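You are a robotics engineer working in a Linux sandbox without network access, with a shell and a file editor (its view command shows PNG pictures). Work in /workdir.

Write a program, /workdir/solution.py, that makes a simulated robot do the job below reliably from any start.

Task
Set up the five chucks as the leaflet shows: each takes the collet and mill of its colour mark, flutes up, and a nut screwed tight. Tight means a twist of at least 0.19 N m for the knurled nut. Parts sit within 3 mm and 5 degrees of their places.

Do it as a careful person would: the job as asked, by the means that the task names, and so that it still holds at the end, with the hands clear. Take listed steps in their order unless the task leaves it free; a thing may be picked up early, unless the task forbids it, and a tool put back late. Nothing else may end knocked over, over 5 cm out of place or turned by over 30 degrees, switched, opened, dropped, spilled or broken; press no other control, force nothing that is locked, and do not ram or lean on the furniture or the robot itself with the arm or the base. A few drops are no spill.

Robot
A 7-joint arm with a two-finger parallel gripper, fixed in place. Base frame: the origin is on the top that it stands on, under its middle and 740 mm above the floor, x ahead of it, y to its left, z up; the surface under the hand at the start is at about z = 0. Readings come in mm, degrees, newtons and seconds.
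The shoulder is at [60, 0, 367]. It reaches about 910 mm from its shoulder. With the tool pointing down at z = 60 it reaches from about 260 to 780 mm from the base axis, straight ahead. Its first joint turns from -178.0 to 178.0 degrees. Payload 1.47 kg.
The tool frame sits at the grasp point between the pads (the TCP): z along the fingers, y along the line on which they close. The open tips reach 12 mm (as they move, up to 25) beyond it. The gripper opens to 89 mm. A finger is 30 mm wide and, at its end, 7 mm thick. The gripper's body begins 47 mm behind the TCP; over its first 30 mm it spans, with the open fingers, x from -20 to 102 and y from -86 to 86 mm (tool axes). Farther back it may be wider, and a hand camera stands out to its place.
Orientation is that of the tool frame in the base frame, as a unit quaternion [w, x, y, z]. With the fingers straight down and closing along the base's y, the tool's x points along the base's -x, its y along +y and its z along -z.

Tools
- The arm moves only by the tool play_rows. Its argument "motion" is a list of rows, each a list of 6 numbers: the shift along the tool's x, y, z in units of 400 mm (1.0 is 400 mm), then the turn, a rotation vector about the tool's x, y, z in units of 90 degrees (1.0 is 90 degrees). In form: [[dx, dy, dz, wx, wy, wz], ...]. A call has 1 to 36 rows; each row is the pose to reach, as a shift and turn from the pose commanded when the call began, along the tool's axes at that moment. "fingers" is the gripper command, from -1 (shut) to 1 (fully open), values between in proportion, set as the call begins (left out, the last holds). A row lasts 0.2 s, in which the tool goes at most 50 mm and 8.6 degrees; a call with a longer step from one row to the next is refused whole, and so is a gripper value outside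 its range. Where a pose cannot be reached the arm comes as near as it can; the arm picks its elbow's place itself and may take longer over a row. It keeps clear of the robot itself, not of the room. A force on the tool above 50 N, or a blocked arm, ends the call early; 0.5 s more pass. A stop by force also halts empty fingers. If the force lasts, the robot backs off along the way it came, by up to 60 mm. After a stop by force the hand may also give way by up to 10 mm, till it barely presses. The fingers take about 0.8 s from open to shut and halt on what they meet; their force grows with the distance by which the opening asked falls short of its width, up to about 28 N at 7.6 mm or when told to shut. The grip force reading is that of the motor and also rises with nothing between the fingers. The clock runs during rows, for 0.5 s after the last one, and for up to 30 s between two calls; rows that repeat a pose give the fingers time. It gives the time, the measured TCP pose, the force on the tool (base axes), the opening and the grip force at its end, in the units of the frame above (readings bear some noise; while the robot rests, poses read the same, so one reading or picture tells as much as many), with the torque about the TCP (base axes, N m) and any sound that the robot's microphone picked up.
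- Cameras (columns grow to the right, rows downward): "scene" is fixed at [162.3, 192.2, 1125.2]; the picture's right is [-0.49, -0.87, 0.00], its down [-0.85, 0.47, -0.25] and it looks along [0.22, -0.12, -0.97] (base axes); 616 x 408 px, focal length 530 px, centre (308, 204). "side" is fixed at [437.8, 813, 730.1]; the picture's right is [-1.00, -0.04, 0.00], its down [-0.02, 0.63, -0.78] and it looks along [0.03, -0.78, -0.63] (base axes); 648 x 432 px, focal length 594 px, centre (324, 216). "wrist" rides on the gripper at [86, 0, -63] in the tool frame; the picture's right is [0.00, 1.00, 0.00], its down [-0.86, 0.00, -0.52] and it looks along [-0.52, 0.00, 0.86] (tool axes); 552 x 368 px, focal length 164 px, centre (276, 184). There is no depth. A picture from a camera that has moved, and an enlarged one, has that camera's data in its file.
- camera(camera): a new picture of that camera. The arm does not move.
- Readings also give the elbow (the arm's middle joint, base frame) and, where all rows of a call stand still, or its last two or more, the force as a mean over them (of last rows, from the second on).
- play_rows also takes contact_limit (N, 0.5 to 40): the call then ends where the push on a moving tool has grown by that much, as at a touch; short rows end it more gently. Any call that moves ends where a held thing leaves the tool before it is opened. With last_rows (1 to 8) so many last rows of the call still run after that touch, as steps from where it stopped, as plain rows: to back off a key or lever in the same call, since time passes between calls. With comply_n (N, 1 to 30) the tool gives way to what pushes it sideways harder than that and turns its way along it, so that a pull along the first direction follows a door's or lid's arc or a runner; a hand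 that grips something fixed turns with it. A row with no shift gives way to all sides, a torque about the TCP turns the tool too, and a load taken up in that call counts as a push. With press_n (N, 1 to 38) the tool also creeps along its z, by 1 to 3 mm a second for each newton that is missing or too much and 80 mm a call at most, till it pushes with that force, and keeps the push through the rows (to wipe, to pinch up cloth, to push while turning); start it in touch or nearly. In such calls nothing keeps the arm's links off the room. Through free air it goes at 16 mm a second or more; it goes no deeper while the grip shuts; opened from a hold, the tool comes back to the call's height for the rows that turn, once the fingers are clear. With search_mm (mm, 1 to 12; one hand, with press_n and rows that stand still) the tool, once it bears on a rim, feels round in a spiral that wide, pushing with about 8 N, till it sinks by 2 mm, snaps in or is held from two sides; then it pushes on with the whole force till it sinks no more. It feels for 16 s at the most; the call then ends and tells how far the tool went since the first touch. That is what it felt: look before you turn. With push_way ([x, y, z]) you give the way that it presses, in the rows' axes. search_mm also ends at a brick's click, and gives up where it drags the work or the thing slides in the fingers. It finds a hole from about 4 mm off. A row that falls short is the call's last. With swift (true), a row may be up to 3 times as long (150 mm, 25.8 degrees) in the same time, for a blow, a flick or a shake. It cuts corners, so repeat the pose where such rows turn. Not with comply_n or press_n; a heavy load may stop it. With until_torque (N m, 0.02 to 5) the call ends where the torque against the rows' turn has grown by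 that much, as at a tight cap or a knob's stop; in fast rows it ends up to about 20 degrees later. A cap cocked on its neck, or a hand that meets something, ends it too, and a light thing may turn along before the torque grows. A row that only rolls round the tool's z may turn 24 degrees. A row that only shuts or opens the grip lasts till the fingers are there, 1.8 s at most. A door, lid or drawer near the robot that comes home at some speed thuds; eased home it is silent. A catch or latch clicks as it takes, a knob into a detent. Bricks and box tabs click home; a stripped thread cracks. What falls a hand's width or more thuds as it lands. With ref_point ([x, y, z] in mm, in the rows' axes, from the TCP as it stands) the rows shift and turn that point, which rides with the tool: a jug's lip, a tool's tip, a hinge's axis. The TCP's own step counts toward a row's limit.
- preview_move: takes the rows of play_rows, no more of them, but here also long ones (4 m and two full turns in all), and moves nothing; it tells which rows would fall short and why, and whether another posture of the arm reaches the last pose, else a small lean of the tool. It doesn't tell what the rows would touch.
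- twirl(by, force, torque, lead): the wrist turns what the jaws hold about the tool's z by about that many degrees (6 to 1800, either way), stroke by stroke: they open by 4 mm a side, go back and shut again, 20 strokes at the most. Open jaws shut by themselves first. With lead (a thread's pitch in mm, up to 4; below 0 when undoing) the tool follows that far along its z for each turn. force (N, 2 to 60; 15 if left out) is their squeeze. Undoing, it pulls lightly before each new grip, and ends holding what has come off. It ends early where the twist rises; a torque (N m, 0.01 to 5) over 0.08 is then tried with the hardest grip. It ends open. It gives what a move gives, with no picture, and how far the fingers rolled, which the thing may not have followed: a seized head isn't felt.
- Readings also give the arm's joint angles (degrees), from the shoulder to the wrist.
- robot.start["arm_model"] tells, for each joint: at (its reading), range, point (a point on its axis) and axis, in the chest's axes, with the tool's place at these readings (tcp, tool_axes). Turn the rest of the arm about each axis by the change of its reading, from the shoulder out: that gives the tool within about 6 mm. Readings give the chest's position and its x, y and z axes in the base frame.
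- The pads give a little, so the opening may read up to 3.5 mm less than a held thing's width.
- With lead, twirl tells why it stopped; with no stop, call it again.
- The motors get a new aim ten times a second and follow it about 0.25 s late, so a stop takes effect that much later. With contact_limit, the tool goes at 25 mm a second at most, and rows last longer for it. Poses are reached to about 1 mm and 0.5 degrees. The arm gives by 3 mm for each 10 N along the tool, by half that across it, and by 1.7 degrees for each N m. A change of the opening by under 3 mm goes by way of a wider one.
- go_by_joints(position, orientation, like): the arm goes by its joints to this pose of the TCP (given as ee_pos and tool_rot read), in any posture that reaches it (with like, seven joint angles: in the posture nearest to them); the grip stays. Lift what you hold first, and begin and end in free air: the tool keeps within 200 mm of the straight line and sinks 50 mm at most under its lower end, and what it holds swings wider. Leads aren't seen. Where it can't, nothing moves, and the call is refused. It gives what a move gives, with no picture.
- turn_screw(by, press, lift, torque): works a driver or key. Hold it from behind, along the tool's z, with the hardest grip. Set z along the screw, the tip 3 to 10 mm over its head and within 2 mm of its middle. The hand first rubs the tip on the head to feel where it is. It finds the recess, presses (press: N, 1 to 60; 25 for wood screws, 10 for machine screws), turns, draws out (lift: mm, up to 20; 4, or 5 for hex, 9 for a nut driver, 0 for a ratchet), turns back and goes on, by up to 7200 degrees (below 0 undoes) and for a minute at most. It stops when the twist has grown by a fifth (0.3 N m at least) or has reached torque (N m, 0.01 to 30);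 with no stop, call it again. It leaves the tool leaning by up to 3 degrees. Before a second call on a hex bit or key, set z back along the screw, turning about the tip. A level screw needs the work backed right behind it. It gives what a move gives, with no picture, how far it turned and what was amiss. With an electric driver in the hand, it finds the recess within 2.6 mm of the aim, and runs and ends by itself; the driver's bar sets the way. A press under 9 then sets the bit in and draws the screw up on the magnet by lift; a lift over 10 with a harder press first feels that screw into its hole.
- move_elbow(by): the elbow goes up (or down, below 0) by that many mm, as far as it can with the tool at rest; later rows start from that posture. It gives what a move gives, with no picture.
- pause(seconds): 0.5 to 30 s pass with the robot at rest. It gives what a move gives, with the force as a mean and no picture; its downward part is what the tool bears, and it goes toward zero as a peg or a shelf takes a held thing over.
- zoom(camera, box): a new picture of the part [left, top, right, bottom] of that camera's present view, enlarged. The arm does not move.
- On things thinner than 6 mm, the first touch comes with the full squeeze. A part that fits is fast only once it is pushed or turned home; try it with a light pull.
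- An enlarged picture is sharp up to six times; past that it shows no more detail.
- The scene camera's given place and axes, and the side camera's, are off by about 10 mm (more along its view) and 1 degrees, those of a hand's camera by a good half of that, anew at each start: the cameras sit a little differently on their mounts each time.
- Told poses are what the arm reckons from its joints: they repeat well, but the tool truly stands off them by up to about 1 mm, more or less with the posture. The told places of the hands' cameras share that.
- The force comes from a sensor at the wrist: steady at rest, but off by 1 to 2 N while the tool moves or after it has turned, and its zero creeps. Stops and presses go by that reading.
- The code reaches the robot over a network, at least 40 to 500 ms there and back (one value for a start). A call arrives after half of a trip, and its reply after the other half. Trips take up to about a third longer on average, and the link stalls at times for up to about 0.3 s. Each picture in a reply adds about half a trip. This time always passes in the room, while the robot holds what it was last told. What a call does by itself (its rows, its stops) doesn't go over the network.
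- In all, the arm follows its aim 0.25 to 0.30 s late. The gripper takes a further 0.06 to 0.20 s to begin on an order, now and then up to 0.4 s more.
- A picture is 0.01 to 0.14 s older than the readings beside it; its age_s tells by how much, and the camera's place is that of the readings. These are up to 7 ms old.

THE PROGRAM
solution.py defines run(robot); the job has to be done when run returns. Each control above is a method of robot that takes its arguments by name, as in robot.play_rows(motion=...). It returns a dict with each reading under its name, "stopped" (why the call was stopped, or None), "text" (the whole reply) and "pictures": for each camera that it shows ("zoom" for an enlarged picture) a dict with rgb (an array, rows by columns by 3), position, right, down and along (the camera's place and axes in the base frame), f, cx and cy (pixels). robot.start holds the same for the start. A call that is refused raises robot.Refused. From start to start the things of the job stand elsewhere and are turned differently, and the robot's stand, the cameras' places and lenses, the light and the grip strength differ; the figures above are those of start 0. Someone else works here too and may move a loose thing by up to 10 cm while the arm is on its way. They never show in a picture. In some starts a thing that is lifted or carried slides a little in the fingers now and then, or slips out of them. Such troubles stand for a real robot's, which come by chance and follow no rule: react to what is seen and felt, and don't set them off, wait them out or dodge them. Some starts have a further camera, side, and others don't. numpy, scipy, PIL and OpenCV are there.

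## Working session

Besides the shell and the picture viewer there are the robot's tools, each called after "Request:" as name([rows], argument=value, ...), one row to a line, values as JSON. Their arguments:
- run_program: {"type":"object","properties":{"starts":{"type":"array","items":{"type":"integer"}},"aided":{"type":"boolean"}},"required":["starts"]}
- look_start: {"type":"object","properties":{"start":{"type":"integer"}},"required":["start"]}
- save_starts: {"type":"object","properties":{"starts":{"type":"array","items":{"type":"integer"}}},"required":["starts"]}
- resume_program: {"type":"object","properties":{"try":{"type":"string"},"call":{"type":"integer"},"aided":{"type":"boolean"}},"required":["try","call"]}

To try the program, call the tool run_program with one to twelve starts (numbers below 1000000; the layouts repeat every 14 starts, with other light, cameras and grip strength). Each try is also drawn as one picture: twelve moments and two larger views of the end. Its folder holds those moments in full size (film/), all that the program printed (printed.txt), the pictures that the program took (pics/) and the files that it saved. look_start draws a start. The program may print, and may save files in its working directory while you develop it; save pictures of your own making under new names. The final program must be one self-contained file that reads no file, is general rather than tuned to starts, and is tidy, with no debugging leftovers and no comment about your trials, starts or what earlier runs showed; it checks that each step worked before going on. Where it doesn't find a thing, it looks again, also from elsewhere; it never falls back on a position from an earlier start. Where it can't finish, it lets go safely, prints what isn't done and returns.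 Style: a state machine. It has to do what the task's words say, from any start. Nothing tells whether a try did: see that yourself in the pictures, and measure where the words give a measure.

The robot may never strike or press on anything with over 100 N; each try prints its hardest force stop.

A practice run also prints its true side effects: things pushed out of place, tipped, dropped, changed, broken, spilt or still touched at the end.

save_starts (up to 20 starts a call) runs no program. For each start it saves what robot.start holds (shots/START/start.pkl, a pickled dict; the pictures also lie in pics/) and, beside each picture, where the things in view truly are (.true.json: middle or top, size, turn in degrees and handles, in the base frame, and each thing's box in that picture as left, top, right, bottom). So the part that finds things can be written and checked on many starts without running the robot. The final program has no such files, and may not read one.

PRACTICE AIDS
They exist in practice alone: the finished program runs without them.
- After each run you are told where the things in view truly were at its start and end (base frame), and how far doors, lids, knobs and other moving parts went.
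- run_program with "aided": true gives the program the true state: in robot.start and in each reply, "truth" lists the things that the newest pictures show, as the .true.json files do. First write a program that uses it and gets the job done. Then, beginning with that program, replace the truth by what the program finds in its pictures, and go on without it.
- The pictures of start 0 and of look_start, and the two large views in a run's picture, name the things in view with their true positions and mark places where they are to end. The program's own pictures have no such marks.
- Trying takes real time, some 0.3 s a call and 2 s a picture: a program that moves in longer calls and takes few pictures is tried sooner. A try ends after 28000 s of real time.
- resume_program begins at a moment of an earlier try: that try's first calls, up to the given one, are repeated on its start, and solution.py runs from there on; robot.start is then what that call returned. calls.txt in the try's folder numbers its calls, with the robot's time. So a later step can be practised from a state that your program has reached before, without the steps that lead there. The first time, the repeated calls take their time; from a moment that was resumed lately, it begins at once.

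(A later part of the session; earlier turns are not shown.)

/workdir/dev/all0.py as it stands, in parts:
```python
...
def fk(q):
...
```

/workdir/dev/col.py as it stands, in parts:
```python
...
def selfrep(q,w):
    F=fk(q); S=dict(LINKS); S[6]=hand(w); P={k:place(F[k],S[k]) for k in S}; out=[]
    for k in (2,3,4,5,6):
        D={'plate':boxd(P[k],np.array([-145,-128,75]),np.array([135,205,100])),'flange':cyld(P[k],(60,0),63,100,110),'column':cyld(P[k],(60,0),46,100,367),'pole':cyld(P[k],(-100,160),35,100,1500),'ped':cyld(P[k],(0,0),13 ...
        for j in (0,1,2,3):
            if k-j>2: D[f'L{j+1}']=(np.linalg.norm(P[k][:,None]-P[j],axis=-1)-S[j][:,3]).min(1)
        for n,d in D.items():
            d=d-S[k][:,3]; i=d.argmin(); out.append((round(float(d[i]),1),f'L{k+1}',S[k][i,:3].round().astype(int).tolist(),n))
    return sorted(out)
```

Request:
run_program(starts=[2,16,30], aided=true)

```text
start 2: the program ran to its end; ended at 254 s after 113 calls; force stops 3, the hardest at 52 N; side effects: none; picture: runs/007_start2/film.png
truly, at the start (base frame, mm): chuck setting block middle [370.0, -245.0, 46.0], turned 180.0 degrees; red-topped collet middle [501.0, -361.0, 20.0], turned 147.0 degrees; red-banded mill middle [716.0, -217.0, 47.0], turned -173.0 degrees; yellow-topped collet middle [430.0, -351.0, 20.0], turned -168.0 degrees; yellow-banded mill middle [745.0, -439.0, 41.0], turned -173.0 degrees; green-topped collet middle [507.0, -78.0, 20.0], turned -119.0 degrees; green-banded mill middle [731.0, -328.0, 51.0], turned -173.0 degrees; blue-topped collet middle [514.0, -139.0, 20.0], turned -168.0 degrees; blue-banded mill middle [724.0, -272.0, 43.0], turned -173.0 degrees; white-topped collet middle [731.0, -81.0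, 20.0], turned -127.0 degrees; white-banded mill middle [738.0, -383.0, 48.0], turned -173.0 degrees; knurled nut middle [266.0, -112.0, 11.0], turned 71.0 degrees; knurled nut middle [10.0, -248.0, 19.0], turned 180.0 degrees; knurled nut middle [109.0, -247.0, 19.0], turned 166.0 degrees; knurled nut middle [-102.0, -290.0, 11.0], turned -79.0 degrees; knurled nut middle [87.0, -429.0, 15.0], turned -157.0 degrees
truly, at the end (base frame, mm): chuck setting block middle [370.0, -245.0, 46.0], turned 180.0 degrees; red-topped collet middle [501.0, -361.0, 20.0], turned 147.0 degrees; red-banded mill middle [716.0, -217.0, 47.0], turned -173.0 degrees; yellow-topped collet middle [430.0, -351.0, 20.0], turned -168.0 degrees; yellow-banded mill middle [745.0, -439.0, 41.0], turned -173.0 degrees; green-topped collet middle [507.0, -78.0, 20.0], turned -119.0 degrees; green-banded mill middle [731.0, -328.0, 51.0], turned -173.0 degrees; blue-topped collet middle [514.0, -139.0, 20.0], turned -168.0 degrees; blue-banded mill middle [724.0, -272.0, 43.0], turned -173.0 degrees; white-topped collet middle [731.0, -81.0, 20.0], turned -127.0 degrees; white-banded mill middle [738.0, -383.0, 48.0], turned -173.0 degrees; knurled nut middle [266.0, -112.0, 11.0], turned 71.0 degrees; knurled nut middle [10.0, -248.0, 19.0], turned 180.0 degrees; knurled nut middle [109.0, -247.0, 19.0], turned 166.0 degrees; knurled nut middle [-102.0, -290.0, 11.0], turned -79.0 degrees; knurled nut middle [87.0, -429.0, 15.0], turned -157.0 degrees
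the force on the tool passed its limit at 51 N (the readings are from after the stop); the commanded pose is now the measured one

start 16: the program ran to its end; ended at 274 s after 114 calls; force stops 3, the hardest at 52 N; side effects: none; picture: runs/007_start16/film.png
truly, at the start (base frame, mm): chuck setting block middle [370.0, -245.0, 46.0], turned -180.0 degrees; red-topped collet middle [501.0, -361.0, 20.0], turned 147.0 degrees; red-banded mill middle [717.0, -217.0, 47.0], turned -173.0 degrees; yellow-topped collet middle [430.0, -351.0, 20.0], turned -168.0 degrees; yellow-banded mill middle [746.0, -439.0, 41.0], turned -173.0 degrees; green-topped collet middle [507.0, -78.0, 20.0], turned -119.0 degrees; green-banded mill middle [731.0, -328.0, 51.0], turned -173.0 degrees; blue-topped collet middle [514.0, -138.0, 20.0], turned -168.0 degrees; blue-banded mill middle [724.0, -272.0, 43.0], turned -173.0 degrees; white-topped collet middle [731.0, -81.0, 20.0], turned -127.0 degrees; white-banded mill middle [738.0, -383.0, 48.0], turned -173.0 degrees; knurled nut middle [266.0, -112.0, 11.0], turned 71.0 degrees; knurled nut middle [10.0, -247.0, 19.0], turned -180.0 degrees; knurled nut middle [109.0, -247.0, 19.0], turned 167.0 degrees; knurled nut middle [-102.0, -290.0, 11.0], turned -79.0 degrees; knurled nut middle [87.0, -429.0, 15.0], turned -157.0 degrees
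truly, at the end (base frame, mm): chuck setting block middle [370.0, -245.0, 46.0], turned -180.0 degrees; red-topped collet middle [501.0, -361.0, 20.0], turned 147.0 degrees; red-banded mill middle [717.0, -217.0, 47.0], turned -173.0 degrees; yellow-topped collet middle [430.0, -351.0, 20.0], turned -168.0 degrees; yellow-banded mill middle [746.0, -439.0, 41.0], turned -173.0 degrees; green-topped collet middle [507.0, -78.0, 20.0], turned -119.0 degrees; green-banded mill middle [731.0, -328.0, 51.0], turned -173.0 degrees; blue-topped collet middle [514.0, -138.0, 20.0], turned -168.0 degrees; blue-banded mill middle [724.0, -272.0, 43.0], turned -173.0 degrees; white-topped collet middle [731.0, -81.0, 20.0], turned -127.0 degrees; white-banded mill middle [738.0, -383.0, 48.0], turned -173.0 degrees; knurled nut middle [251.0, -118.0, 11.0], turned 76.0 degrees; knurled nut middle [10.0, -247.0, 19.0], turned -180.0 degrees; knurled nut middle [109.0, -247.0, 19.0], turned 167.0 degrees; knurled nut middle [-102.0, -290.0, 11.0], turned -79.0 degrees; knurled nut middle [87.0, -429.0, 15.0], turned -157.0 degrees
the force on the tool passed its limit at 50 N (the readings are from after the stop); the commanded pose is now the measured one
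the force on the tool passed its limit at 50 N (the readings are from after the stop); the commanded pose is now the measured one

start 30: the program ran to its end; ended at 244 s after 113 calls; force stops 2, the hardest at 62 N; side effects: none; picture: runs/007_start30/film.png
truly, at the start (base frame, mm): chuck setting block middle [370.0, -245.0, 46.0], turned -180.0 degrees; red-topped collet middle [501.0, -361.0, 20.0], turned 147.0 degrees; red-banded mill middle [717.0, -217.0, 47.0], turned -173.0 degrees; yellow-topped collet middle [430.0, -351.0, 20.0], turned -168.0 degrees; yellow-banded mill middle [746.0, -439.0, 41.0], turned -173.0 degrees; green-topped collet middle [507.0, -78.0, 20.0], turned -119.0 degrees; green-banded mill middle [731.0, -328.0, 51.0], turned -173.0 degrees; blue-topped collet middle [514.0, -138.0, 20.0], turned -168.0 degrees; blue-banded mill middle [724.0, -272.0, 43.0], turned -173.0 degrees; white-topped collet middle [731.0, -81.0, 20.0], turned -127.0 degrees; white-banded mill middle [738.0, -383.0, 48.0], turned -173.0 degrees; knurled nut middle [266.0, -112.0, 11.0], turned 71.0 degrees; knurled nut middle [10.0, -247.0, 19.0], turned -180.0 degrees; knurled nut middle [109.0, -247.0, 19.0], turned 167.0 degrees; knurled nut middle [-102.0, -290.0, 11.0], turned -79.0 degrees; knurled nut middle [87.0, -429.0, 15.0], turned -157.0 degrees
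truly, at the end (base frame, mm): chuck setting block middle [370.0, -245.0, 46.0], turned -180.0 degrees; red-topped collet middle [501.0, -361.0, 20.0], turned 147.0 degrees; red-banded mill middle [717.0, -217.0, 47.0], turned -173.0 degrees; yellow-topped collet middle [430.0, -351.0, 20.0], turned -168.0 degrees; yellow-banded mill middle [746.0, -439.0, 41.0], turned -173.0 degrees; green-topped collet middle [507.0, -78.0, 20.0], turned -119.0 degrees; green-banded mill middle [731.0, -328.0, 51.0], turned -173.0 degrees; blue-topped collet middle [514.0, -138.0, 20.0], turned -168.0 degrees; blue-banded mill middle [724.0, -272.0, 43.0], turned -173.0 degrees; white-topped collet middle [731.0, -81.0, 20.0], turned -127.0 degrees; white-banded mill middle [738.0, -383.0, 48.0], turned -173.0 degrees; knurled nut middle [266.0, -112.0, 11.0], turned 71.0 degrees; knurled nut middle [10.0, -247.0, 19.0], turned -180.0 degrees; knurled nut middle [109.0, -247.0, 19.0], turned 167.0 degrees; knurled nut middle [-102.0, -290.0, 11.0], turned -79.0 degrees; knurled nut middle [87.0, -429.0, 15.0], turned -157.0 degrees
the force on the tool passed its limit at 62 N (the readings are from after the stop); the commanded pose is now the measured one
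```

```bash
cd /workdir; cat dev/kin.py dev/base.py dev/col.py > dev/all0.py; cd dev; python3 - <<'E'
from all0 import *
import glob,re
for f in sorted(glob.glob('../runs/007*/lim.pkl')):
    for o in pickle.load(open(f,'rb')):
        if o[0]=='lim':
            m=re.findall(r'row \d+: ([^;]*);',o[2] or '')
            print(round(np.linalg.norm(fk(o[1])[6][0]-o[4])),' '.join(f'{d} {l}{p}{n}' for d,l,p,n in selfrep(o[1],66)[:2]),m[0][-12:] if m else None, np.abs(o[1]-o[3]).max().round())
print(o[2])
E
```

```text
30 9.4 L7[-12, 36, 16]plate 18.8 L7[-12, 36, 16]flange robot's body 3.0
14 2.8 L7[0, -73, -60]plate 16.1 L7[-12, -36, 16]ped robot's body 7.0
14 6.4 L7[-12, 36, 16]plate 17.1 L7[-12, 36, 16]flange robot's body 7.0
33 12.3 L7[-12, 36, 16]plate 25.1 L7[0, 73, -60]column robot's body 5.0
36 25.9 L7[91, 0, -80]column 28.3 L7[91, 0, -80]plate robot's body 3.0
8 1.8 L7[-12, -36, 16]ped 5.5 L7[-7, -45, -29]plate robot's body 7.0
13 6.9 L7[-12, 36, 16]plate 22.5 L6[-76, 0, -10]L1 robot's body 22.0
23 24.4 L7[-42, 0, -95]plate 30.8 L7[-42, 0, -95]flange robot's body 11.0
12 4.8 L7[-4, -36, 16]plate 24.4 L7[-12, -36, 16]flange robot's body 7.0
17 2.7 L7[0, -73, -60]plate 31.3 L7[0, -73, -60]ped robot's body 6.0
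1 22.7 L7[12, -36, 16]ped 23.1 L7[91, 0, -80]column None 83.0
43 19.0 L7[-12, 36, 16]plate 26.7 L7[0, 73, -60]column robot's body 4.0
21 7.4 L7[12, -36, 16]plate 25.6 L7[0, -73, -60]column robot's body 9.0
36 1.1 L7[0, -73, -60]plate 13.4 L7[0, -73, -60]flange robot's body 37.0
18 19.4 L7[-42, 0, -95]plate 28.5 L7[-42, 0, -95]flange robot's body 11.0
0 1.2 L7[-7, -57, -43]plate 33.2 L7[-42, 0, -95]flange None 35.0
35 9.0 L7[0, 73, -60]plate 30.1 L7[91, 0, -80]column robot's body 17.0
14 7.2 L7[-12, 36, 16]plate 28.1 L7[-8, 40, -1]flange robot's body 8.0
26 5.2 L7[0, 73, -60]plate 19.6 L7[0, 73, -60]flange robot's body 4.0
35 19.6 L6[-76, 0, -10]L2 28.4 L6[-76, 0, -10]L1 robot's body 70.0
23 15.1 L7[-12, 36, 16]plate 30.3 L7[0, 73, -60]column robot's body 13.0
19 4.1 L7[-7, 57, -43]plate 16.9 L7[-7, 57, -43]ped robot's body 6.0
11 2.4 L7[0, 73, -60]plate 14.1 L7[0, 73, -60]flange robot's body 7.0
5 1.4 L7[0, -73, -60]plate 41.3 L3[-52, 0, 0]pole robot's body 8.0
4 -7.7 L7[12, -36, 16]ped 5.2 L7[7, -45, -29]plate robot's body 7.0
24 3.7 L7[-7, -45, -29]plate 14.0 L7[-12, -36, 16]ped robot's body 5.0
6 2.5 L7[0, 73, -60]plate 15.7 L7[0, 73, -60]flange robot's body 8.0
1 7.4 L7[-7, -45, -29]plate 9.4 L7[-12, 36, 16]ped None 9.0
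23 2.3 L7[0, 73, -60]plate 36.1 L7[91, 0, -80]flange robot's body 9.0
24 4.7 L7[-12, 36, 16]plate 16.2 L7[-12, 36, 16]flange robot's body 5.0
11 3.2 L7[-7, 45, -29]plate 5.1 L7[-12, 36, 16]ped robot's body 8.0
16 1.4 L7[-7, 57, -43]plate 9.0 L7[-7, 57, -43]ped robot's body 40.0
39 18.2 L7[91, 0, -80]column 40.8 L7[12, 36, 16]plate robot's body 2.0
7 4.0 L7[0, -73, -60]plate 13.5 L3[-52, 0, 0]pole robot's body 7.0
18 8.6 L7[0, -73, -60]plate 25.6 L7[-42, 0, -95]flange robot's body 8.0
23 3.3 L7[0, 73, -60]plate 29.1 L7[0, 73, -60]flange robot's body 5.0
22 10.9 L7[-12, 36, 16]plate 24.7 L7[-8, 40, -1]flange robot's body 6.0
31 18.3 L7[91, 0, -80]plate 23.2 L7[91, 0, -80]flange robot's body 4.0
20 2.3 L7[0, 73, -60]plate 18.0 L7[0, 73, -60]flange robot's body 10.0
13 3.3 L7[-7, -57, -43]plate 29.9 L7[-12, -36, 16]ped robot's body 6.0
32 16.5 L7[-7, -57, -43]plate 28.6 L7[-42, 0, -95]flange robot's body 9.0
20 5.7 L7[12, -36, 16]plate 25.6 L7[0, -73, -60]column robot's body 6.0
27 3.5 L7[0, -73, -60]plate 21.5 L7[-7, -57, -43]ped robot's body 9.0
17 4.0 L7[0, 73, -60]plate 23.9 L5[0, -75, -55]L1 robot's body 5.0
18 3.0 L7[0, -73, -60]plate 34.3 L7[-12, -36, 16]ped robot's body 12.0
21 6.7 L7[-7, -57, -43]plate 17.5 L7[-12, -36, 16]ped robot's body 6.0
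4 4.0 L7[4, -36, 16]plate 27.1 L7[12, -36, 16]flange robot's body 8.0
17 3.9 L7[0, 73, -60]plate 15.3 L7[12, 36, 16]ped robot's body 6.0
1 7.3 L7[91, 0, -80]plate 37.9 L7[0, -73, -60]flange None 11.0
32 26.6 L6[0, 22, 0]L2 36.0 L6[0, 22, 0]L1 robot's body 56.0
14 4.3 L7[0, -73, -60]plate 27.8 L7[-12, -36, 16]ped robot's body 8.0
25 2.8 L7[0, 73, -60]plate 17.3 L7[0, 73, -60]flange robot's body 10.0
7 3.8 L7[0, 73, -60]plate 14.8 L7[-7, 57, -43]ped robot's body 8.0
19 4.3 L7[0, -73, -60]plate 25.0 L7[-12, -36, 16]ped robot's body 5.0
30 13.2 L7[-12, 36, 16]plate 23.4 L7[-8, 40, -1]flange robot's body 8.0
17 6.0 L7[-12, 36, 16]plate 22.3 L7[-12, 36, 16]flange robot's body 6.0
13 3.9 L5[0, -75, -55]L1 6.2 L7[0, 73, -60]plate robot's body 15.0
40 26.1 L7[-7, -45, -29]plate 33.3 L7[-42, 0, -95]flange robot's body 3.0
8 2.3 L7[0, -73, -60]plate 44.1 L7[-12, -36, 16]ped robot's body 8.0
26 10.5 L7[-4, 36, 16]plate 32.4 L7[0, 73, -60]column robot's body 19.0
45 20.5 L7[-42, 0, -110]column 24.2 L7[-12, -36, 16]plate robot's body 3.0
26 10.5 L7[-12, 36, 16]plate 19.5 L7[-12, 36, 16]flange robot's body 4.0
25 3.7 L7[0, 73, -60]plate 13.9 L7[-7, 57, -43]ped robot's body 5.0
13 11.4 L7[-7, -57, -43]plate 30.1 L7[-42, 0, -95]flange robot's body 111.0
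22 7.0 L3[-52, 0, 0]pole 11.8 L7[-12, -36, 16]plate robot's body 9.0
13 4.7 L7[0, 73, -60]plate 26.5 L7[91, 0, -80]flange robot's body 23.0
row 9 (row 9: the arm would meet the robot's body; short by 6.0 mm and 0.0 degrees)
```

```bash
cd /workdir/dev; sed -i "s/cyld(P\[k\],(0,0),130,0,75)/cyld(P[k],(0,0),107,0,75)/" col.py; cat kin.py base.py col.py > all0.py; python3 - <<'E'
from all0 import *
import glob,re
rows=[]
for f in sorted(glob.glob('../runs/007*/lim.pkl')):
    for o in pickle.load(open(f,'rb')):
        if o[0]=='lim' and o[2]:
            s=selfrep(o[1],88.8); rows.append((str(np.abs(s[0][2])),s[0][0],s[0][3],s[1],selfrep(o[1],66)[0][0],o))
rows.sort(key=lambda r:r[:2])
from itertools import groupby
for k,g in groupby(rows,lambda r:r[0]):
    g=list(g); print(k,[(r[1],r[2][:3]) for r in g])
print()
for r in rows:
    if r[1]>8:
        o=r[5]; p,R=fk(o[1])[6]
        # nearest plate edge point in tool frame
        E=np.c_[np.full(300,135),np.linspace(-128,205,300),np.full(300,100)]; T=(E-p)@R
        print(r[:4],T[np.hypot(T[:,0],T[:,1]).argmin()].round(),o[1].round(), p.round())
E
```

```text
[ 0 22  0] [(26.6, 'L2')]
[ 0 75 55] [(3.9, 'L1')]
[ 0 79 70] [(1.3, 'pla'), (3.3, 'pla'), (3.4, 'pla')]
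[ 4 48  9] [(5.1, 'pla'), (5.7, 'pla'), (7.1, 'pla'), (8.7, 'pla'), (9.1, 'pla'), (10.6, 'pla'), (12.3, 'pla')]
[ 42   0 110] [(20.5, 'col')]
[ 7 56 36] [(1.7, 'pla'), (2.0, 'pla'), (25.5, 'pla')]
[ 7 68 50] [(-1.9, 'pla'), (-1.7, 'pla'), (-1.5, 'pla'), (-1.4, 'pla'), (-0.8, 'pla'), (-0.1, 'pla'), (-0.1, 'pla'), (-0.1, 'pla'), (0.8, 'pla'), (0.8, 'pla'), (0.9, 'pla'), (1.2, 'pla'), (1.4, 'pla'), (1.7, 'pla'), (1.8, 'pla'), (2.3, 'pla'), (2.4, 'pla'), (2.4, 'pla'), (3.3, 'pla'), (3.7, 'pla'), (4.1, 'pla'), (4.1, 'pla'), (5.1, 'pla'), (5.9, 'pla'), (6.4, 'pla'), (7.6, 'pla'), (13.4, 'pla'), (19.3, 'pla')]
[ 8 52 21] [(4.3, 'pla'), (4.7, 'pla')]
[12 48  9] [(4.9, 'pla'), (5.2, 'pla'), (6.8, 'pla'), (7.5, 'pla'), (7.8, 'pla'), (10.7, 'pla'), (10.7, 'pla'), (11.1, 'pla'), (11.3, 'pla'), (12.5, 'pla'), (14.2, 'pla')]
[42  0 95] [(24.4, 'pla')]
[76  0 10] [(19.6, 'L2')]
[91  0 80] [(18.2, 'col'), (18.3, 'pla'), (25.9, 'col')]

('[ 0 22  0]', 26.6, 'L2', (36.0, 'L6', [0, 22, 0], 'L1')) [-75. -45.  38.] [-103.   99.   90.  168.  -83.  112.   35.] [229.  11. 115.]
('[ 4 48  9]', 8.7, 'plate', (18.8, 'L7', [0, 79, -70], 'column')) [-23.  47.  27.] [102. -41. -92. 163. 140. -28. -65.] [191.  86. 115.]
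('[ 4 48  9]', 9.1, 'plate', (22.2, 'L7', [12, -48, 9], 'flange')) [13. -3. 31.] [   5.   33.   -0.  141. -161.  -47.    3.] [165.  86. 115.]
('[ 4 48  9]', 10.6, 'plate', (16.7, 'L7', [-12, 48, 9], 'flange')) [-31.  32.  35.] [-84.  63.  82. 157. 127. -51. -79.] [188.  37. 115.]
('[ 4 48  9]', 12.3, 'plate', (16.5, 'L7', [-12, 48, 9], 'flange')) [-23.  10.  41.] [ 91.  51. -84. 161.  58.  88. -27.] [179.  42. 115.]
('[ 42   0 110]', 20.5, 'column', (21.5, 'L7', [-12, -48, 9], 'plate')) [-48. -16.  15.] [  78.  -12.  -49.  170.  151.  -20. -141.] [186.  31. 115.]
('[ 7 56 36]', 25.5, 'plate', (33.3, 'L7', [-42, 0, -95], 'flange')) [-52.  -7. -48.] [   6.   21.   29.  163.  134.   -9. -108.] [180.  48.  45.]
('[ 7 68 50]', 13.4, 'plate', (28.6, 'L7', [-42, 0, -95], 'flange')) [-49. -15. -52.] [  -3.   15.    2.  169. -125.    2.  106.] [183.  57.  45.]
('[ 7 68 50]', 19.3, 'plate', (28.5, 'L7', [-42, 0, -95], 'flange')) [-49.   9. -56.] [ 77.  16. -26. 171. 138.   8. -75.] [186.  52.  45.]
('[12 48  9]', 10.7, 'plate', (17.1, 'L7', [-12, 48, 9], 'flange')) [-26.   7.  29.] [-114.  -55.  104.  159. -119.  -64.  123.] [171.  35. 115.]
('[12 48  9]', 10.7, 'plate', (24.3, 'L7', [-8, 52, -8], 'flange')) [-39.  34.  20.] [108. -18. -84. 164. 152. -24. -88.] [188.  56. 115.]
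('[12 48  9]', 11.1, 'plate', (18.0, 'L7', [-12, 48, 9], 'flange')) [-18.   1.  25.] [ -43.   34.   63.  153.  150.  -40. -127.] [162.  49. 114.]
('[12 48  9]', 11.3, 'plate', (21.3, 'L7', [-12, 48, 9], 'flange')) [-21.  -0.  22.] [  78.   26.  -72.  161. -136.  -40.  144.] [162.  65. 115.]
('[12 48  9]', 12.5, 'plate', (22.8, 'L7', [-8, 52, -8], 'flange')) [-43.  35.  13.] [ 66.  -8. -37. 168. 160. -18. -92.] [190.  39. 115.]
('[12 48  9]', 14.2, 'plate', (18.6, 'L7', [-12, 48, 9], 'flange')) [-25.  10.  40.] [ 94.  38. -87. 163.  51.  76. -22.] [180.  35. 115.]
('[42  0 95]', 24.4, 'plate', (30.8, 'L7', [-42, 0, -95], 'flange')) [-58.  10. -54.] [ 37.  15.  -2. 166. 144.   1. -98.] [194.  37.  45.]
('[76  0 10]', 19.6, 'L2', (28.4, 'L6', [-76, 0, -10], 'L1')) [ 65. -51.  11.] [ -70.   -5.  102.  159. -176.  -19.   67.] [217.  84. 115.]
('[91  0 80]', 18.2, 'column', (41.5, 'L7', [12, 48, 9], 'plate')) [60. 10. 31.] [-28.  20.  54. 152. 158. -33.  36.] [202.  59. 115.]
('[91  0 80]', 18.3, 'plate', (23.2, 'L7', [91, 0, -80], 'flange')) [ 94.  56. -51.] [  20.   21.  -14.  154. -150.   -9.  -54.] [242.  49.  45.]
('[91  0 80]', 25.9, 'column', (28.3, 'L7', [91, 0, -80], 'plate')) [ 79.   5. -29.] [  39.   36.  -34.  148. -136.  -30.  -40.] [199.  53.  45.]
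```

```bash
cd /workdir/dev; python3 - <<'E'
from ba import *
for run in ('003_start0','005_start2','006_start7'):
    L=pickle.load(open(f'../runs/{run}/log.pkl','rb')); print(run)
    for l in [l for l in L if l['cam']=='wrist'][-12:]:
        c=l['pic']; print('  ',l['R'].T@(c['position']-l['p']),(l['R'].T@c['along']).round(4).tolist(),l['p'])
E
```

```text
003_start0
   [ 85.29  -0.69 -63.38] [-0.5162, -0.0005, 0.8564] [430.4 379.8 250.6]
   [ 85.29  -0.69 -63.38] [-0.5162, -0.0005, 0.8565] [430.4 379.8 250.6]
   [ 85.29  -0.69 -63.28] [-0.5162, -0.0006, 0.8564] [430.4 379.8 250.6]
   [ 85.19  -0.69 -63.38] [-0.5163, -0.0005, 0.8564] [430.4 379.8 250.5]
   [ 85.29  -0.69 -63.38] [-0.5163, -0.0005, 0.8564] [430.4 379.8 250.5]
   [ 85.19  -0.89 -63.48] [-0.5162, -0.0005, 0.8564] [430.2 379.8 250.3]
005_start2
   [ 85.22  -0.15 -63.68] [-0.5181, 0.0004, 0.8553] [ 679.2 -188.4  218. ]
   [ 85.36  -0.73 -63.77] [-0.5166, -0.0005, 0.8563] [ 259.4 -108.4  163.1]
   [ 85.36  -0.73 -63.77] [-0.5169, -0.0002, 0.856] [ 259.4 -108.4  163.1]
   [ 85.3   -0.73 -63.4 ] [-0.5181, -0.0006, 0.8554] [229.1 -66.5 315.1]
   [ 85.11   0.35 -63.73] [-0.5169, 0.0002, 0.856] [  69.9 -268.1  307.4]
   [ 85.     0.25 -63.63] [-0.5167, 0.0004, 0.8561] [  69.9 -268.1  307.4]
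   [ 85.58   0.98 -63.81] [-0.5164, -0.0022, 0.8564] [  87.3 -278.7  169.9]
   [ 85.58   0.98 -63.81] [-0.5164, -0.0021, 0.8563] [  87.3 -278.7  169.9]
   [ 85.5   -1.37 -63.3 ] [-0.5166, -0.0002, 0.8562] [598.4 -51.1 119.8]
   [ 85.5   -1.37 -63.4 ] [-0.5167, -0.0002, 0.8562] [598.5 -51.1 119.7]
   [ 85.5   -1.27 -63.3 ] [-0.5167, -0.0001, 0.8562] [598.5 -51.  119.7]
   [ 85.5   -1.27 -63.3 ] [-0.5166, -0.0001, 0.8562] [598.5 -51.  119.7]
006_start7
   [ 85.09  -0.26 -63.87] [-0.5187, 0.0017, 0.8549] [516.4 169.8 189.5]
   [ 85.16  -0.19 -63.77] [-0.5186, 0.0012, 0.855] [516.4 169.8 189.5]
   [ 85.35  -0.35 -63.19] [-0.5182, 0.0001, 0.8552] [516.7 170.2 141.9]
   [ 85.28  -0.28 -63.19] [-0.5182, 0.0, 0.8553] [516.7 170.2 141.9]
   [ 84.97  -0.28 -63.28] [-0.5189, -0.0001, 0.8548] [512.6 172.3 140.9]
   [ 84.99  -0.46 -63.34] [-0.5187, 0.001, 0.8549] [512.7 172.3 140.9]
   [ 85.98   0.4  -63.41] [-0.5169, 0.0014, 0.856] [516.4 169.1 191. ]
   [ 85.91   0.33 -63.51] [-0.5168, 0.0016, 0.8561] [516.4 169.1 191. ]
   [ 85.93   0.95 -63.56] [-0.517, 0.0015, 0.8559] [515.2 169.2 113.2]
   [ 86.     1.02 -63.56] [-0.517, 0.0014, 0.8559] [515.2 169.2 113.2]
   [ 87.11  -0.93 -63.42] [-0.5177, -0.0003, 0.8556] [515.6 170.3 109. ]
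   [ 87.11  -0.93 -63.42] [-0.5177, -0.0003, 0.8556] [515.6 170.3 109. ]
```

```bash
cd /workdir && ls && ls dev runs shots | head -100
```

```text
dev
pics
runs
shots
solution.py
start0
view
dev:
all0.py
ba.py
base.py
caps.py
col.py
e1.py
e2.py
e3.py
e4.py
e5.py
kin.py
m.py
meas.py
ml.py
mont.py
tr.py

runs:
002_start0
003_start0
004_start0
004_start12
004_start2
004_start8
005_start2
006_start7
007_start16
007_start2
007_start30

shots:
0
1
10
11
12
13
14
15
16
17
18
19
2
3
4
5
6
7
8
9
```

```bash
cd /workdir && cat dev/kin.py dev/base.py dev/col.py
```

```text
import numpy as np
SHOULDER=np.array([60.,0,367])
UPPER,UPPER_OFF,FORE,FORE_OFF,WRIST_OFF,HAND=293.,52.5,342.5,77.5,76.,246.8
LO=np.array([-175,-116,-175,-3,-175,-95,-175.]); HI=np.array([175,118,175,181,175,178,175.])
def rot(axis,deg):
    a=np.radians(np.asarray(deg,float)); c,s=np.cos(a),np.sin(a)
    i,j=(axis+1)%3,(axis+2)%3
    R=np.zeros(a.shape+(3,3)); R[...,axis,axis]=1; R[...,i,i]=R[...,j,j]=c; R[...,j,i]=s; R[...,i,j]=-s
    return R
def fk(q):
    q=np.asarray(q,float)
    R1=rot(2,q[...,0]); R2=R1@rot(1,q[...,1]); R3=R2@rot(2,q[...,2])
    E=SHOULDER+R3@[UPPER_OFF,0,UPPER]
    R4=R3@rot(1,q[...,3]); W=E+R4@[-FORE_OFF,0,FORE]
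    R5=R4@rot(2,q[...,4]); R6=R5@rot(1,q[...,5]); R7=R6@rot(2,q[...,6]+180)
    P=W+R6@[-WRIST_OFF,0,HAND]
    S=np.broadcast_to(SHOULDER,E.shape)
    return [(S,R1),(S,R2),(E,R3),(E,R4),(W,R5),(W,R6),(P,R7)]
def wrap(a): return (a+180)%360-180
def ik(p,R,q7):
    """all solutions; shape (...,4,7), nan where none"""
    R6=R@rot(2,180-q7); W=p-R6@[-WRIST_OFF,0,HAND]
    d=W-SHOULDER; L=np.linalg.norm(d,axis=-1); n=d/L[...,None]
    a,b=np.hypot(UPPER,UPPER_OFF),np.hypot(FORE,FORE_OFF)
    out=[]
    with np.errstate(invalid='ignore',divide='ignore'):
        bend=np.arccos((L*L-a*a-b*b)/(2*a*b))
        q4=np.degrees(bend+np.arctan2(UPPER_OFF,UPPER)+np.arctan2(FORE_OFF,FORE))
        beta=np.arctan2(a*np.sin(bend),b+a*np.cos(bend))+np.arctan2(FORE_OFF,FORE)
        y6=R6[...,1]; k=(y6*n).sum(-1); u=y6-k[...,None]*n; un=np.linalg.norm(u,axis=-1); u=u/un[...,None]; v=np.cross(n,u)
        c=-k*np.cos(beta)/(un*np.sin(beta))
        for sg in (1,-1):
            m=c[...,None]*u+(sg*np.sqrt(1-c*c))[...,None]*v
            z4=np.cos(beta)[...,None]*n+np.sin(beta)[...,None]*m
            y4=np.cross(n,m); R4=np.stack([np.cross(y4,z4),y4,z4],-1)
            R3=R4@rot(1,-q4); M=np.swapaxes(R4,-1,-2)@R6
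            q5=np.degrees(np.arctan2(-M[...,0,1],M[...,1,1])); q6=np.degrees(np.arctan2(-M[...,2,0],M[...,2,2]))
            q1=np.degrees(np.arctan2(R3[...,1,2],R3[...,0,2])); q2=np.degrees(np.arccos(np.clip(R3[...,2,2],-1,1))); q3=np.degrees(np.arctan2(R3[...,2,1],-R3[...,2,0]))
            q7b=np.broadcast_to(q7,q1.shape)
            out+= [np.stack([q1,q2,q3,q4,q5,q6,q7b],-1),np.stack([wrap(q1+180),-q2,wrap(q3+180),q4,q5,q6,q7b],-1)]
    return np.stack(out,-2)
import numpy as np, pickle, time
from scipy.spatial.transform import Rotation as Rot
def q2R(q): return Rot.from_quat([q[1],q[2],q[3],q[0]]).as_matrix()
def R2q(R):
    x,y,z,w=Rot.from_matrix(R).as_quat(); return [float(w),float(x),float(y),float(z)]
def rv(v): return Rot.from_rotvec(np.radians(np.asarray(v,float))).as_matrix()
DOWN=np.diag([-1.,1,-1])
def down(yaw,tilt=0): return rv([0,0,yaw])@rv([0,-tilt,0])@DOWN
def proj(c,P):
    d=np.asarray(P,float)-c['position']; z=d@c['along']
    return np.stack([c['cx']+c['f']*(d@c['right'])/z,c['cy']+c['f']*(d@c['down'])/z],-1)
class A:
    def __init__(s,robot): s.r=robot; s.up(robot.start); s.log=[]; s.cams=dict(robot.start.get('pictures',{}))
    def up(s,r):
        if 'ee_pos' in r:
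            s.last=r; s.p=np.array(r['ee_pos']); s.R=q2R(r['tool_rot']); s.q=np.array(r['joint angles'])
        return r
    def rows(s,p,R=None,step=45,astep=8):
        R=s.R if R is None else R
        d=s.R.T@(np.asarray(p,float)-s.p); w=np.degrees(Rot.from_matrix(s.R.T@R).as_rotvec())
        n=max(1,int(np.ceil(max(np.linalg.norm(d)/step,np.linalg.norm(w)/astep))))
        return [[float(x) for x in np.r_[d/400,w/90]*k/n] for k in range(1,n+1)]
    def move(s,p,R=None,step=45,astep=8,**kw):
        R=s.R if R is None else R
        for _ in range(5):
            rows=s.rows(p,R,step,astep)
            r=s.up(s.r.play_rows(motion=rows[:36],**kw))
            if len(rows)<=36 or r['stopped']: return r
    def grip(s,f): return s.up(s.r.play_rows(motion=[[0]*6],fingers=f))
    def zoom(s,cam,box):
        r=s.r.zoom(camera=cam,box=[int(b) for b in box]); c=r['pictures']['zoom']
        s.log.append(dict(cam=cam,pic=c,p=s.p,R=s.R,q=s.q,opening=s.last['opening'])); return c
    def cam(s,cam):
        r=s.r.camera(camera=cam); c=r['pictures'][cam]; s.cams[cam]=c; s.truth=r.get('truth')
        s.log.append(dict(cam=cam,pic=c,p=s.p,R=s.R,q=s.q,opening=s.last['opening'])); return c
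    def wcam(s):
        return dict(position=s.p+s.R@[86,0,-63.4],right=s.R@[0,1,0],down=s.R@[-.8558,0,-.5174],along=s.R@[-.5174,0,.8558],f=163.9,cx=276,cy=184,rgb=np.zeros((368,552)))
    def zat(s,cam,P,k):
        c=s.wcam() if cam=='wrist' else s.cams[cam]; u=proj(c,P); h,w=c['rgb'].shape[:2]
        l=np.clip(u[0]-w/k/2,0,w-w/k); t=np.clip(u[1]-h/k/2,0,h-h/k)
        return s.zoom(cam,[l,t,l+w/k,t+h/k])
    def save(s): pickle.dump(s.log,open('log.pkl','wb'))
    def goq(s,q):
        p,R=fk(q)[6]
        return s.up(s.r.go_by_joints(position=[float(x) for x in p],orientation=R2q(R),like=[float(x) for x in q]))
def planar(az,r,z,tilt,q7=0):
    p=np.array([60+r,0,z]); R=rv([0,-tilt,0])@down(180)
    Q=ik(p,R,np.array(0.)); Q=Q[np.nanargmin(np.abs(Q[:,[0,2,4]]).sum(1))].copy(); Q[0]=az; Q[6]=q7
    return Q
np.set_printoptions(precision=1,suppress=True,linewidth=170)
def bestq(p,R,ref):
    Q=ik(np.asarray(p,float),R,np.arange(-172,173,1.)).reshape(-1,7)
    Q=Q[((Q>LO+3)&(Q<HI-3)).all(1)]
    E=fk(Q)[2][0]
    c=np.abs(Q[:,2])+np.abs(Q[:,4])*.5+0.1*np.abs(Q-ref).sum(1)-0.3*E[:,2]
    return Q[c.argmin()]
def lookpose(T,dist,yaw,tilt,roll=0):
    R=rv([0,0,yaw])@rv([roll,0,0])@rv([0,-tilt,0])@down(180)
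    ray=np.array([-np.sin(np.radians(20)),0,np.cos(np.radians(20))])
    return np.asarray(T,float)-R@(np.array([86,0,-63.4])+ray*dist),R
def tip(w): return np.sqrt(55**2-(w/2-9)**2)-30
def fing(w): return w/44.4-1
def show(tag,r):
    ex=[l for l in r['text'].split('\n') if l.split(':')[0] not in ('time','ee_pos','tool_rot','force','wrist_torque','opening','grasp_force','joint angles','elbow','chest position','chest axes',"joints allow a turn about the tool's z of")]
    print(tag,r['time'],r['ee_pos'],'F',r['force'],'T',r['wrist_torque'],'o',r['opening'],r['grasp_force'],'q7',r['joint angles'][6],ex)
def tru(a,name,near=None):
    a.cam('wrist')
    T=[t for t in a.truth if name in t['name']]
    if near is not None: T=sorted(T,key=lambda t:np.linalg.norm(np.array(t['centre'][:2])-near[:2]))[:1]
    print('   truth',[(t['name'],t['centre'],t['tilt'],t['yaw'],t['foot_top_z']) for t in T]); return np.array(T[0]['centre'])
def chain(a,b,r,r2=None):
    a,b=np.array(a,float),np.array(b,float); r2=r2 or r
    n=int(np.ceil(np.linalg.norm(b-a)/(0.9*min(r,r2))))+1
    return np.c_[np.linspace(a,b,n),np.linspace(r,r2,n)]
LINKS={0:np.r_[chain((0,-8,0),(0,60,0),47)],
 1:np.r_[chain((0,75,0),(0,70,110),42),chain((0,40,135),(0,0,140),47),chain((0,0,170),(0,0,200),47)],
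 2:np.r_[chain((-52,0,-80),(-52,0,0),47),chain((0,15,0),(0,-60,0),45)],
 3:np.r_[chain((0,-70,0),(-65,-65,75),40),chain((-77,0,90),(-77,0,180),43)],
 4:np.r_[chain((0,-15,-140),(0,-70,-75),32,22),chain((0,-75,-55),(0,-75,-30),22),chain((0,-58,0),(0,-30,0),38)],
 5:np.r_[chain((0,0,0),(0,22,0),39),chain((-38,10,0),(-38,10,30),40),chain((-76,0,-10),(-76,0,100),39)]}
def hand(w):
    h,t=w/2,tip(w); S=[]
    kn=np.arctan2(t+30,h-9)-np.radians(24.5)
    for s in (1,-1):
        for z in (3.5,10): S.append(chain((-11.5,s*(h+3.5),t-z),(11.5,s*(h+3.5),t-z),4.5)[::2])
        for z in (20,33): S.append([[x,s*(h+7.5),t-z,8] for x in (-7.5,7.5)])
        for y,z in ((12,48),(24,62)): S.append([[x,s*(h+y),t-z,10] for x in (-7,7)])
        S.append([[0,s*(35+49*np.cos(kn)),-91+49*np.sin(kn),11]])
    S+=[chain((0,-30,-70),(0,30,-70),23),chain((0,-24,-100),(0,24,-100),30),chain((0,-10,-130),(0,10,-130),38)]
    S+=[chain((-42,0,-95),(-42,0,-110),20),chain((50,0,-114),(72,0,-98),11),[[91,0,-80,24]]]
    return np.concatenate(S)
def place(F,S): return F[0][...,None,:]+S[:,:3]@np.swapaxes(F[1],-1,-2)
def boxd(P,lo,hi):
    d=np.maximum(lo-P,P-hi); return np.linalg.norm(np.maximum(d,0),axis=-1)+np.minimum(d.max(-1),0)
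def cyld(P,c,r,z0,z1):
    d=np.stack([np.hypot(P[...,0]-c[0],P[...,1]-c[1])-r,np.maximum(z0-P[...,2],P[...,2]-z1)],-1)
    return np.linalg.norm(np.maximum(d,0),axis=-1)+np.minimum(d.max(-1),0)
def selfrep(q,w):
    F=fk(q); S=dict(LINKS); S[6]=hand(w); P={k:place(F[k],S[k]) for k in S}; out=[]
    for k in (2,3,4,5,6):
        D={'plate':boxd(P[k],np.array([-145,-128,75]),np.array([135,205,100])),'flange':cyld(P[k],(60,0),63,100,110),'column':cyld(P[k],(60,0),46,100,367),'pole':cyld(P[k],(-100,160),35,100,1500),'ped':cyld(P[k],(0,0),107,0,75)}
        for j in (0,1,2,3):
            if k-j>2: D[f'L{j+1}']=(np.linalg.norm(P[k][:,None]-P[j],axis=-1)-S[j][:,3]).min(1)
        for n,d in D.items():
            d=d-S[k][:,3]; i=d.argmin(); out.append((round(float(d[i]),1),f'L{k+1}',S[k][i,:3].round().astype(int).tolist(),n))
    return sorted(out)
```

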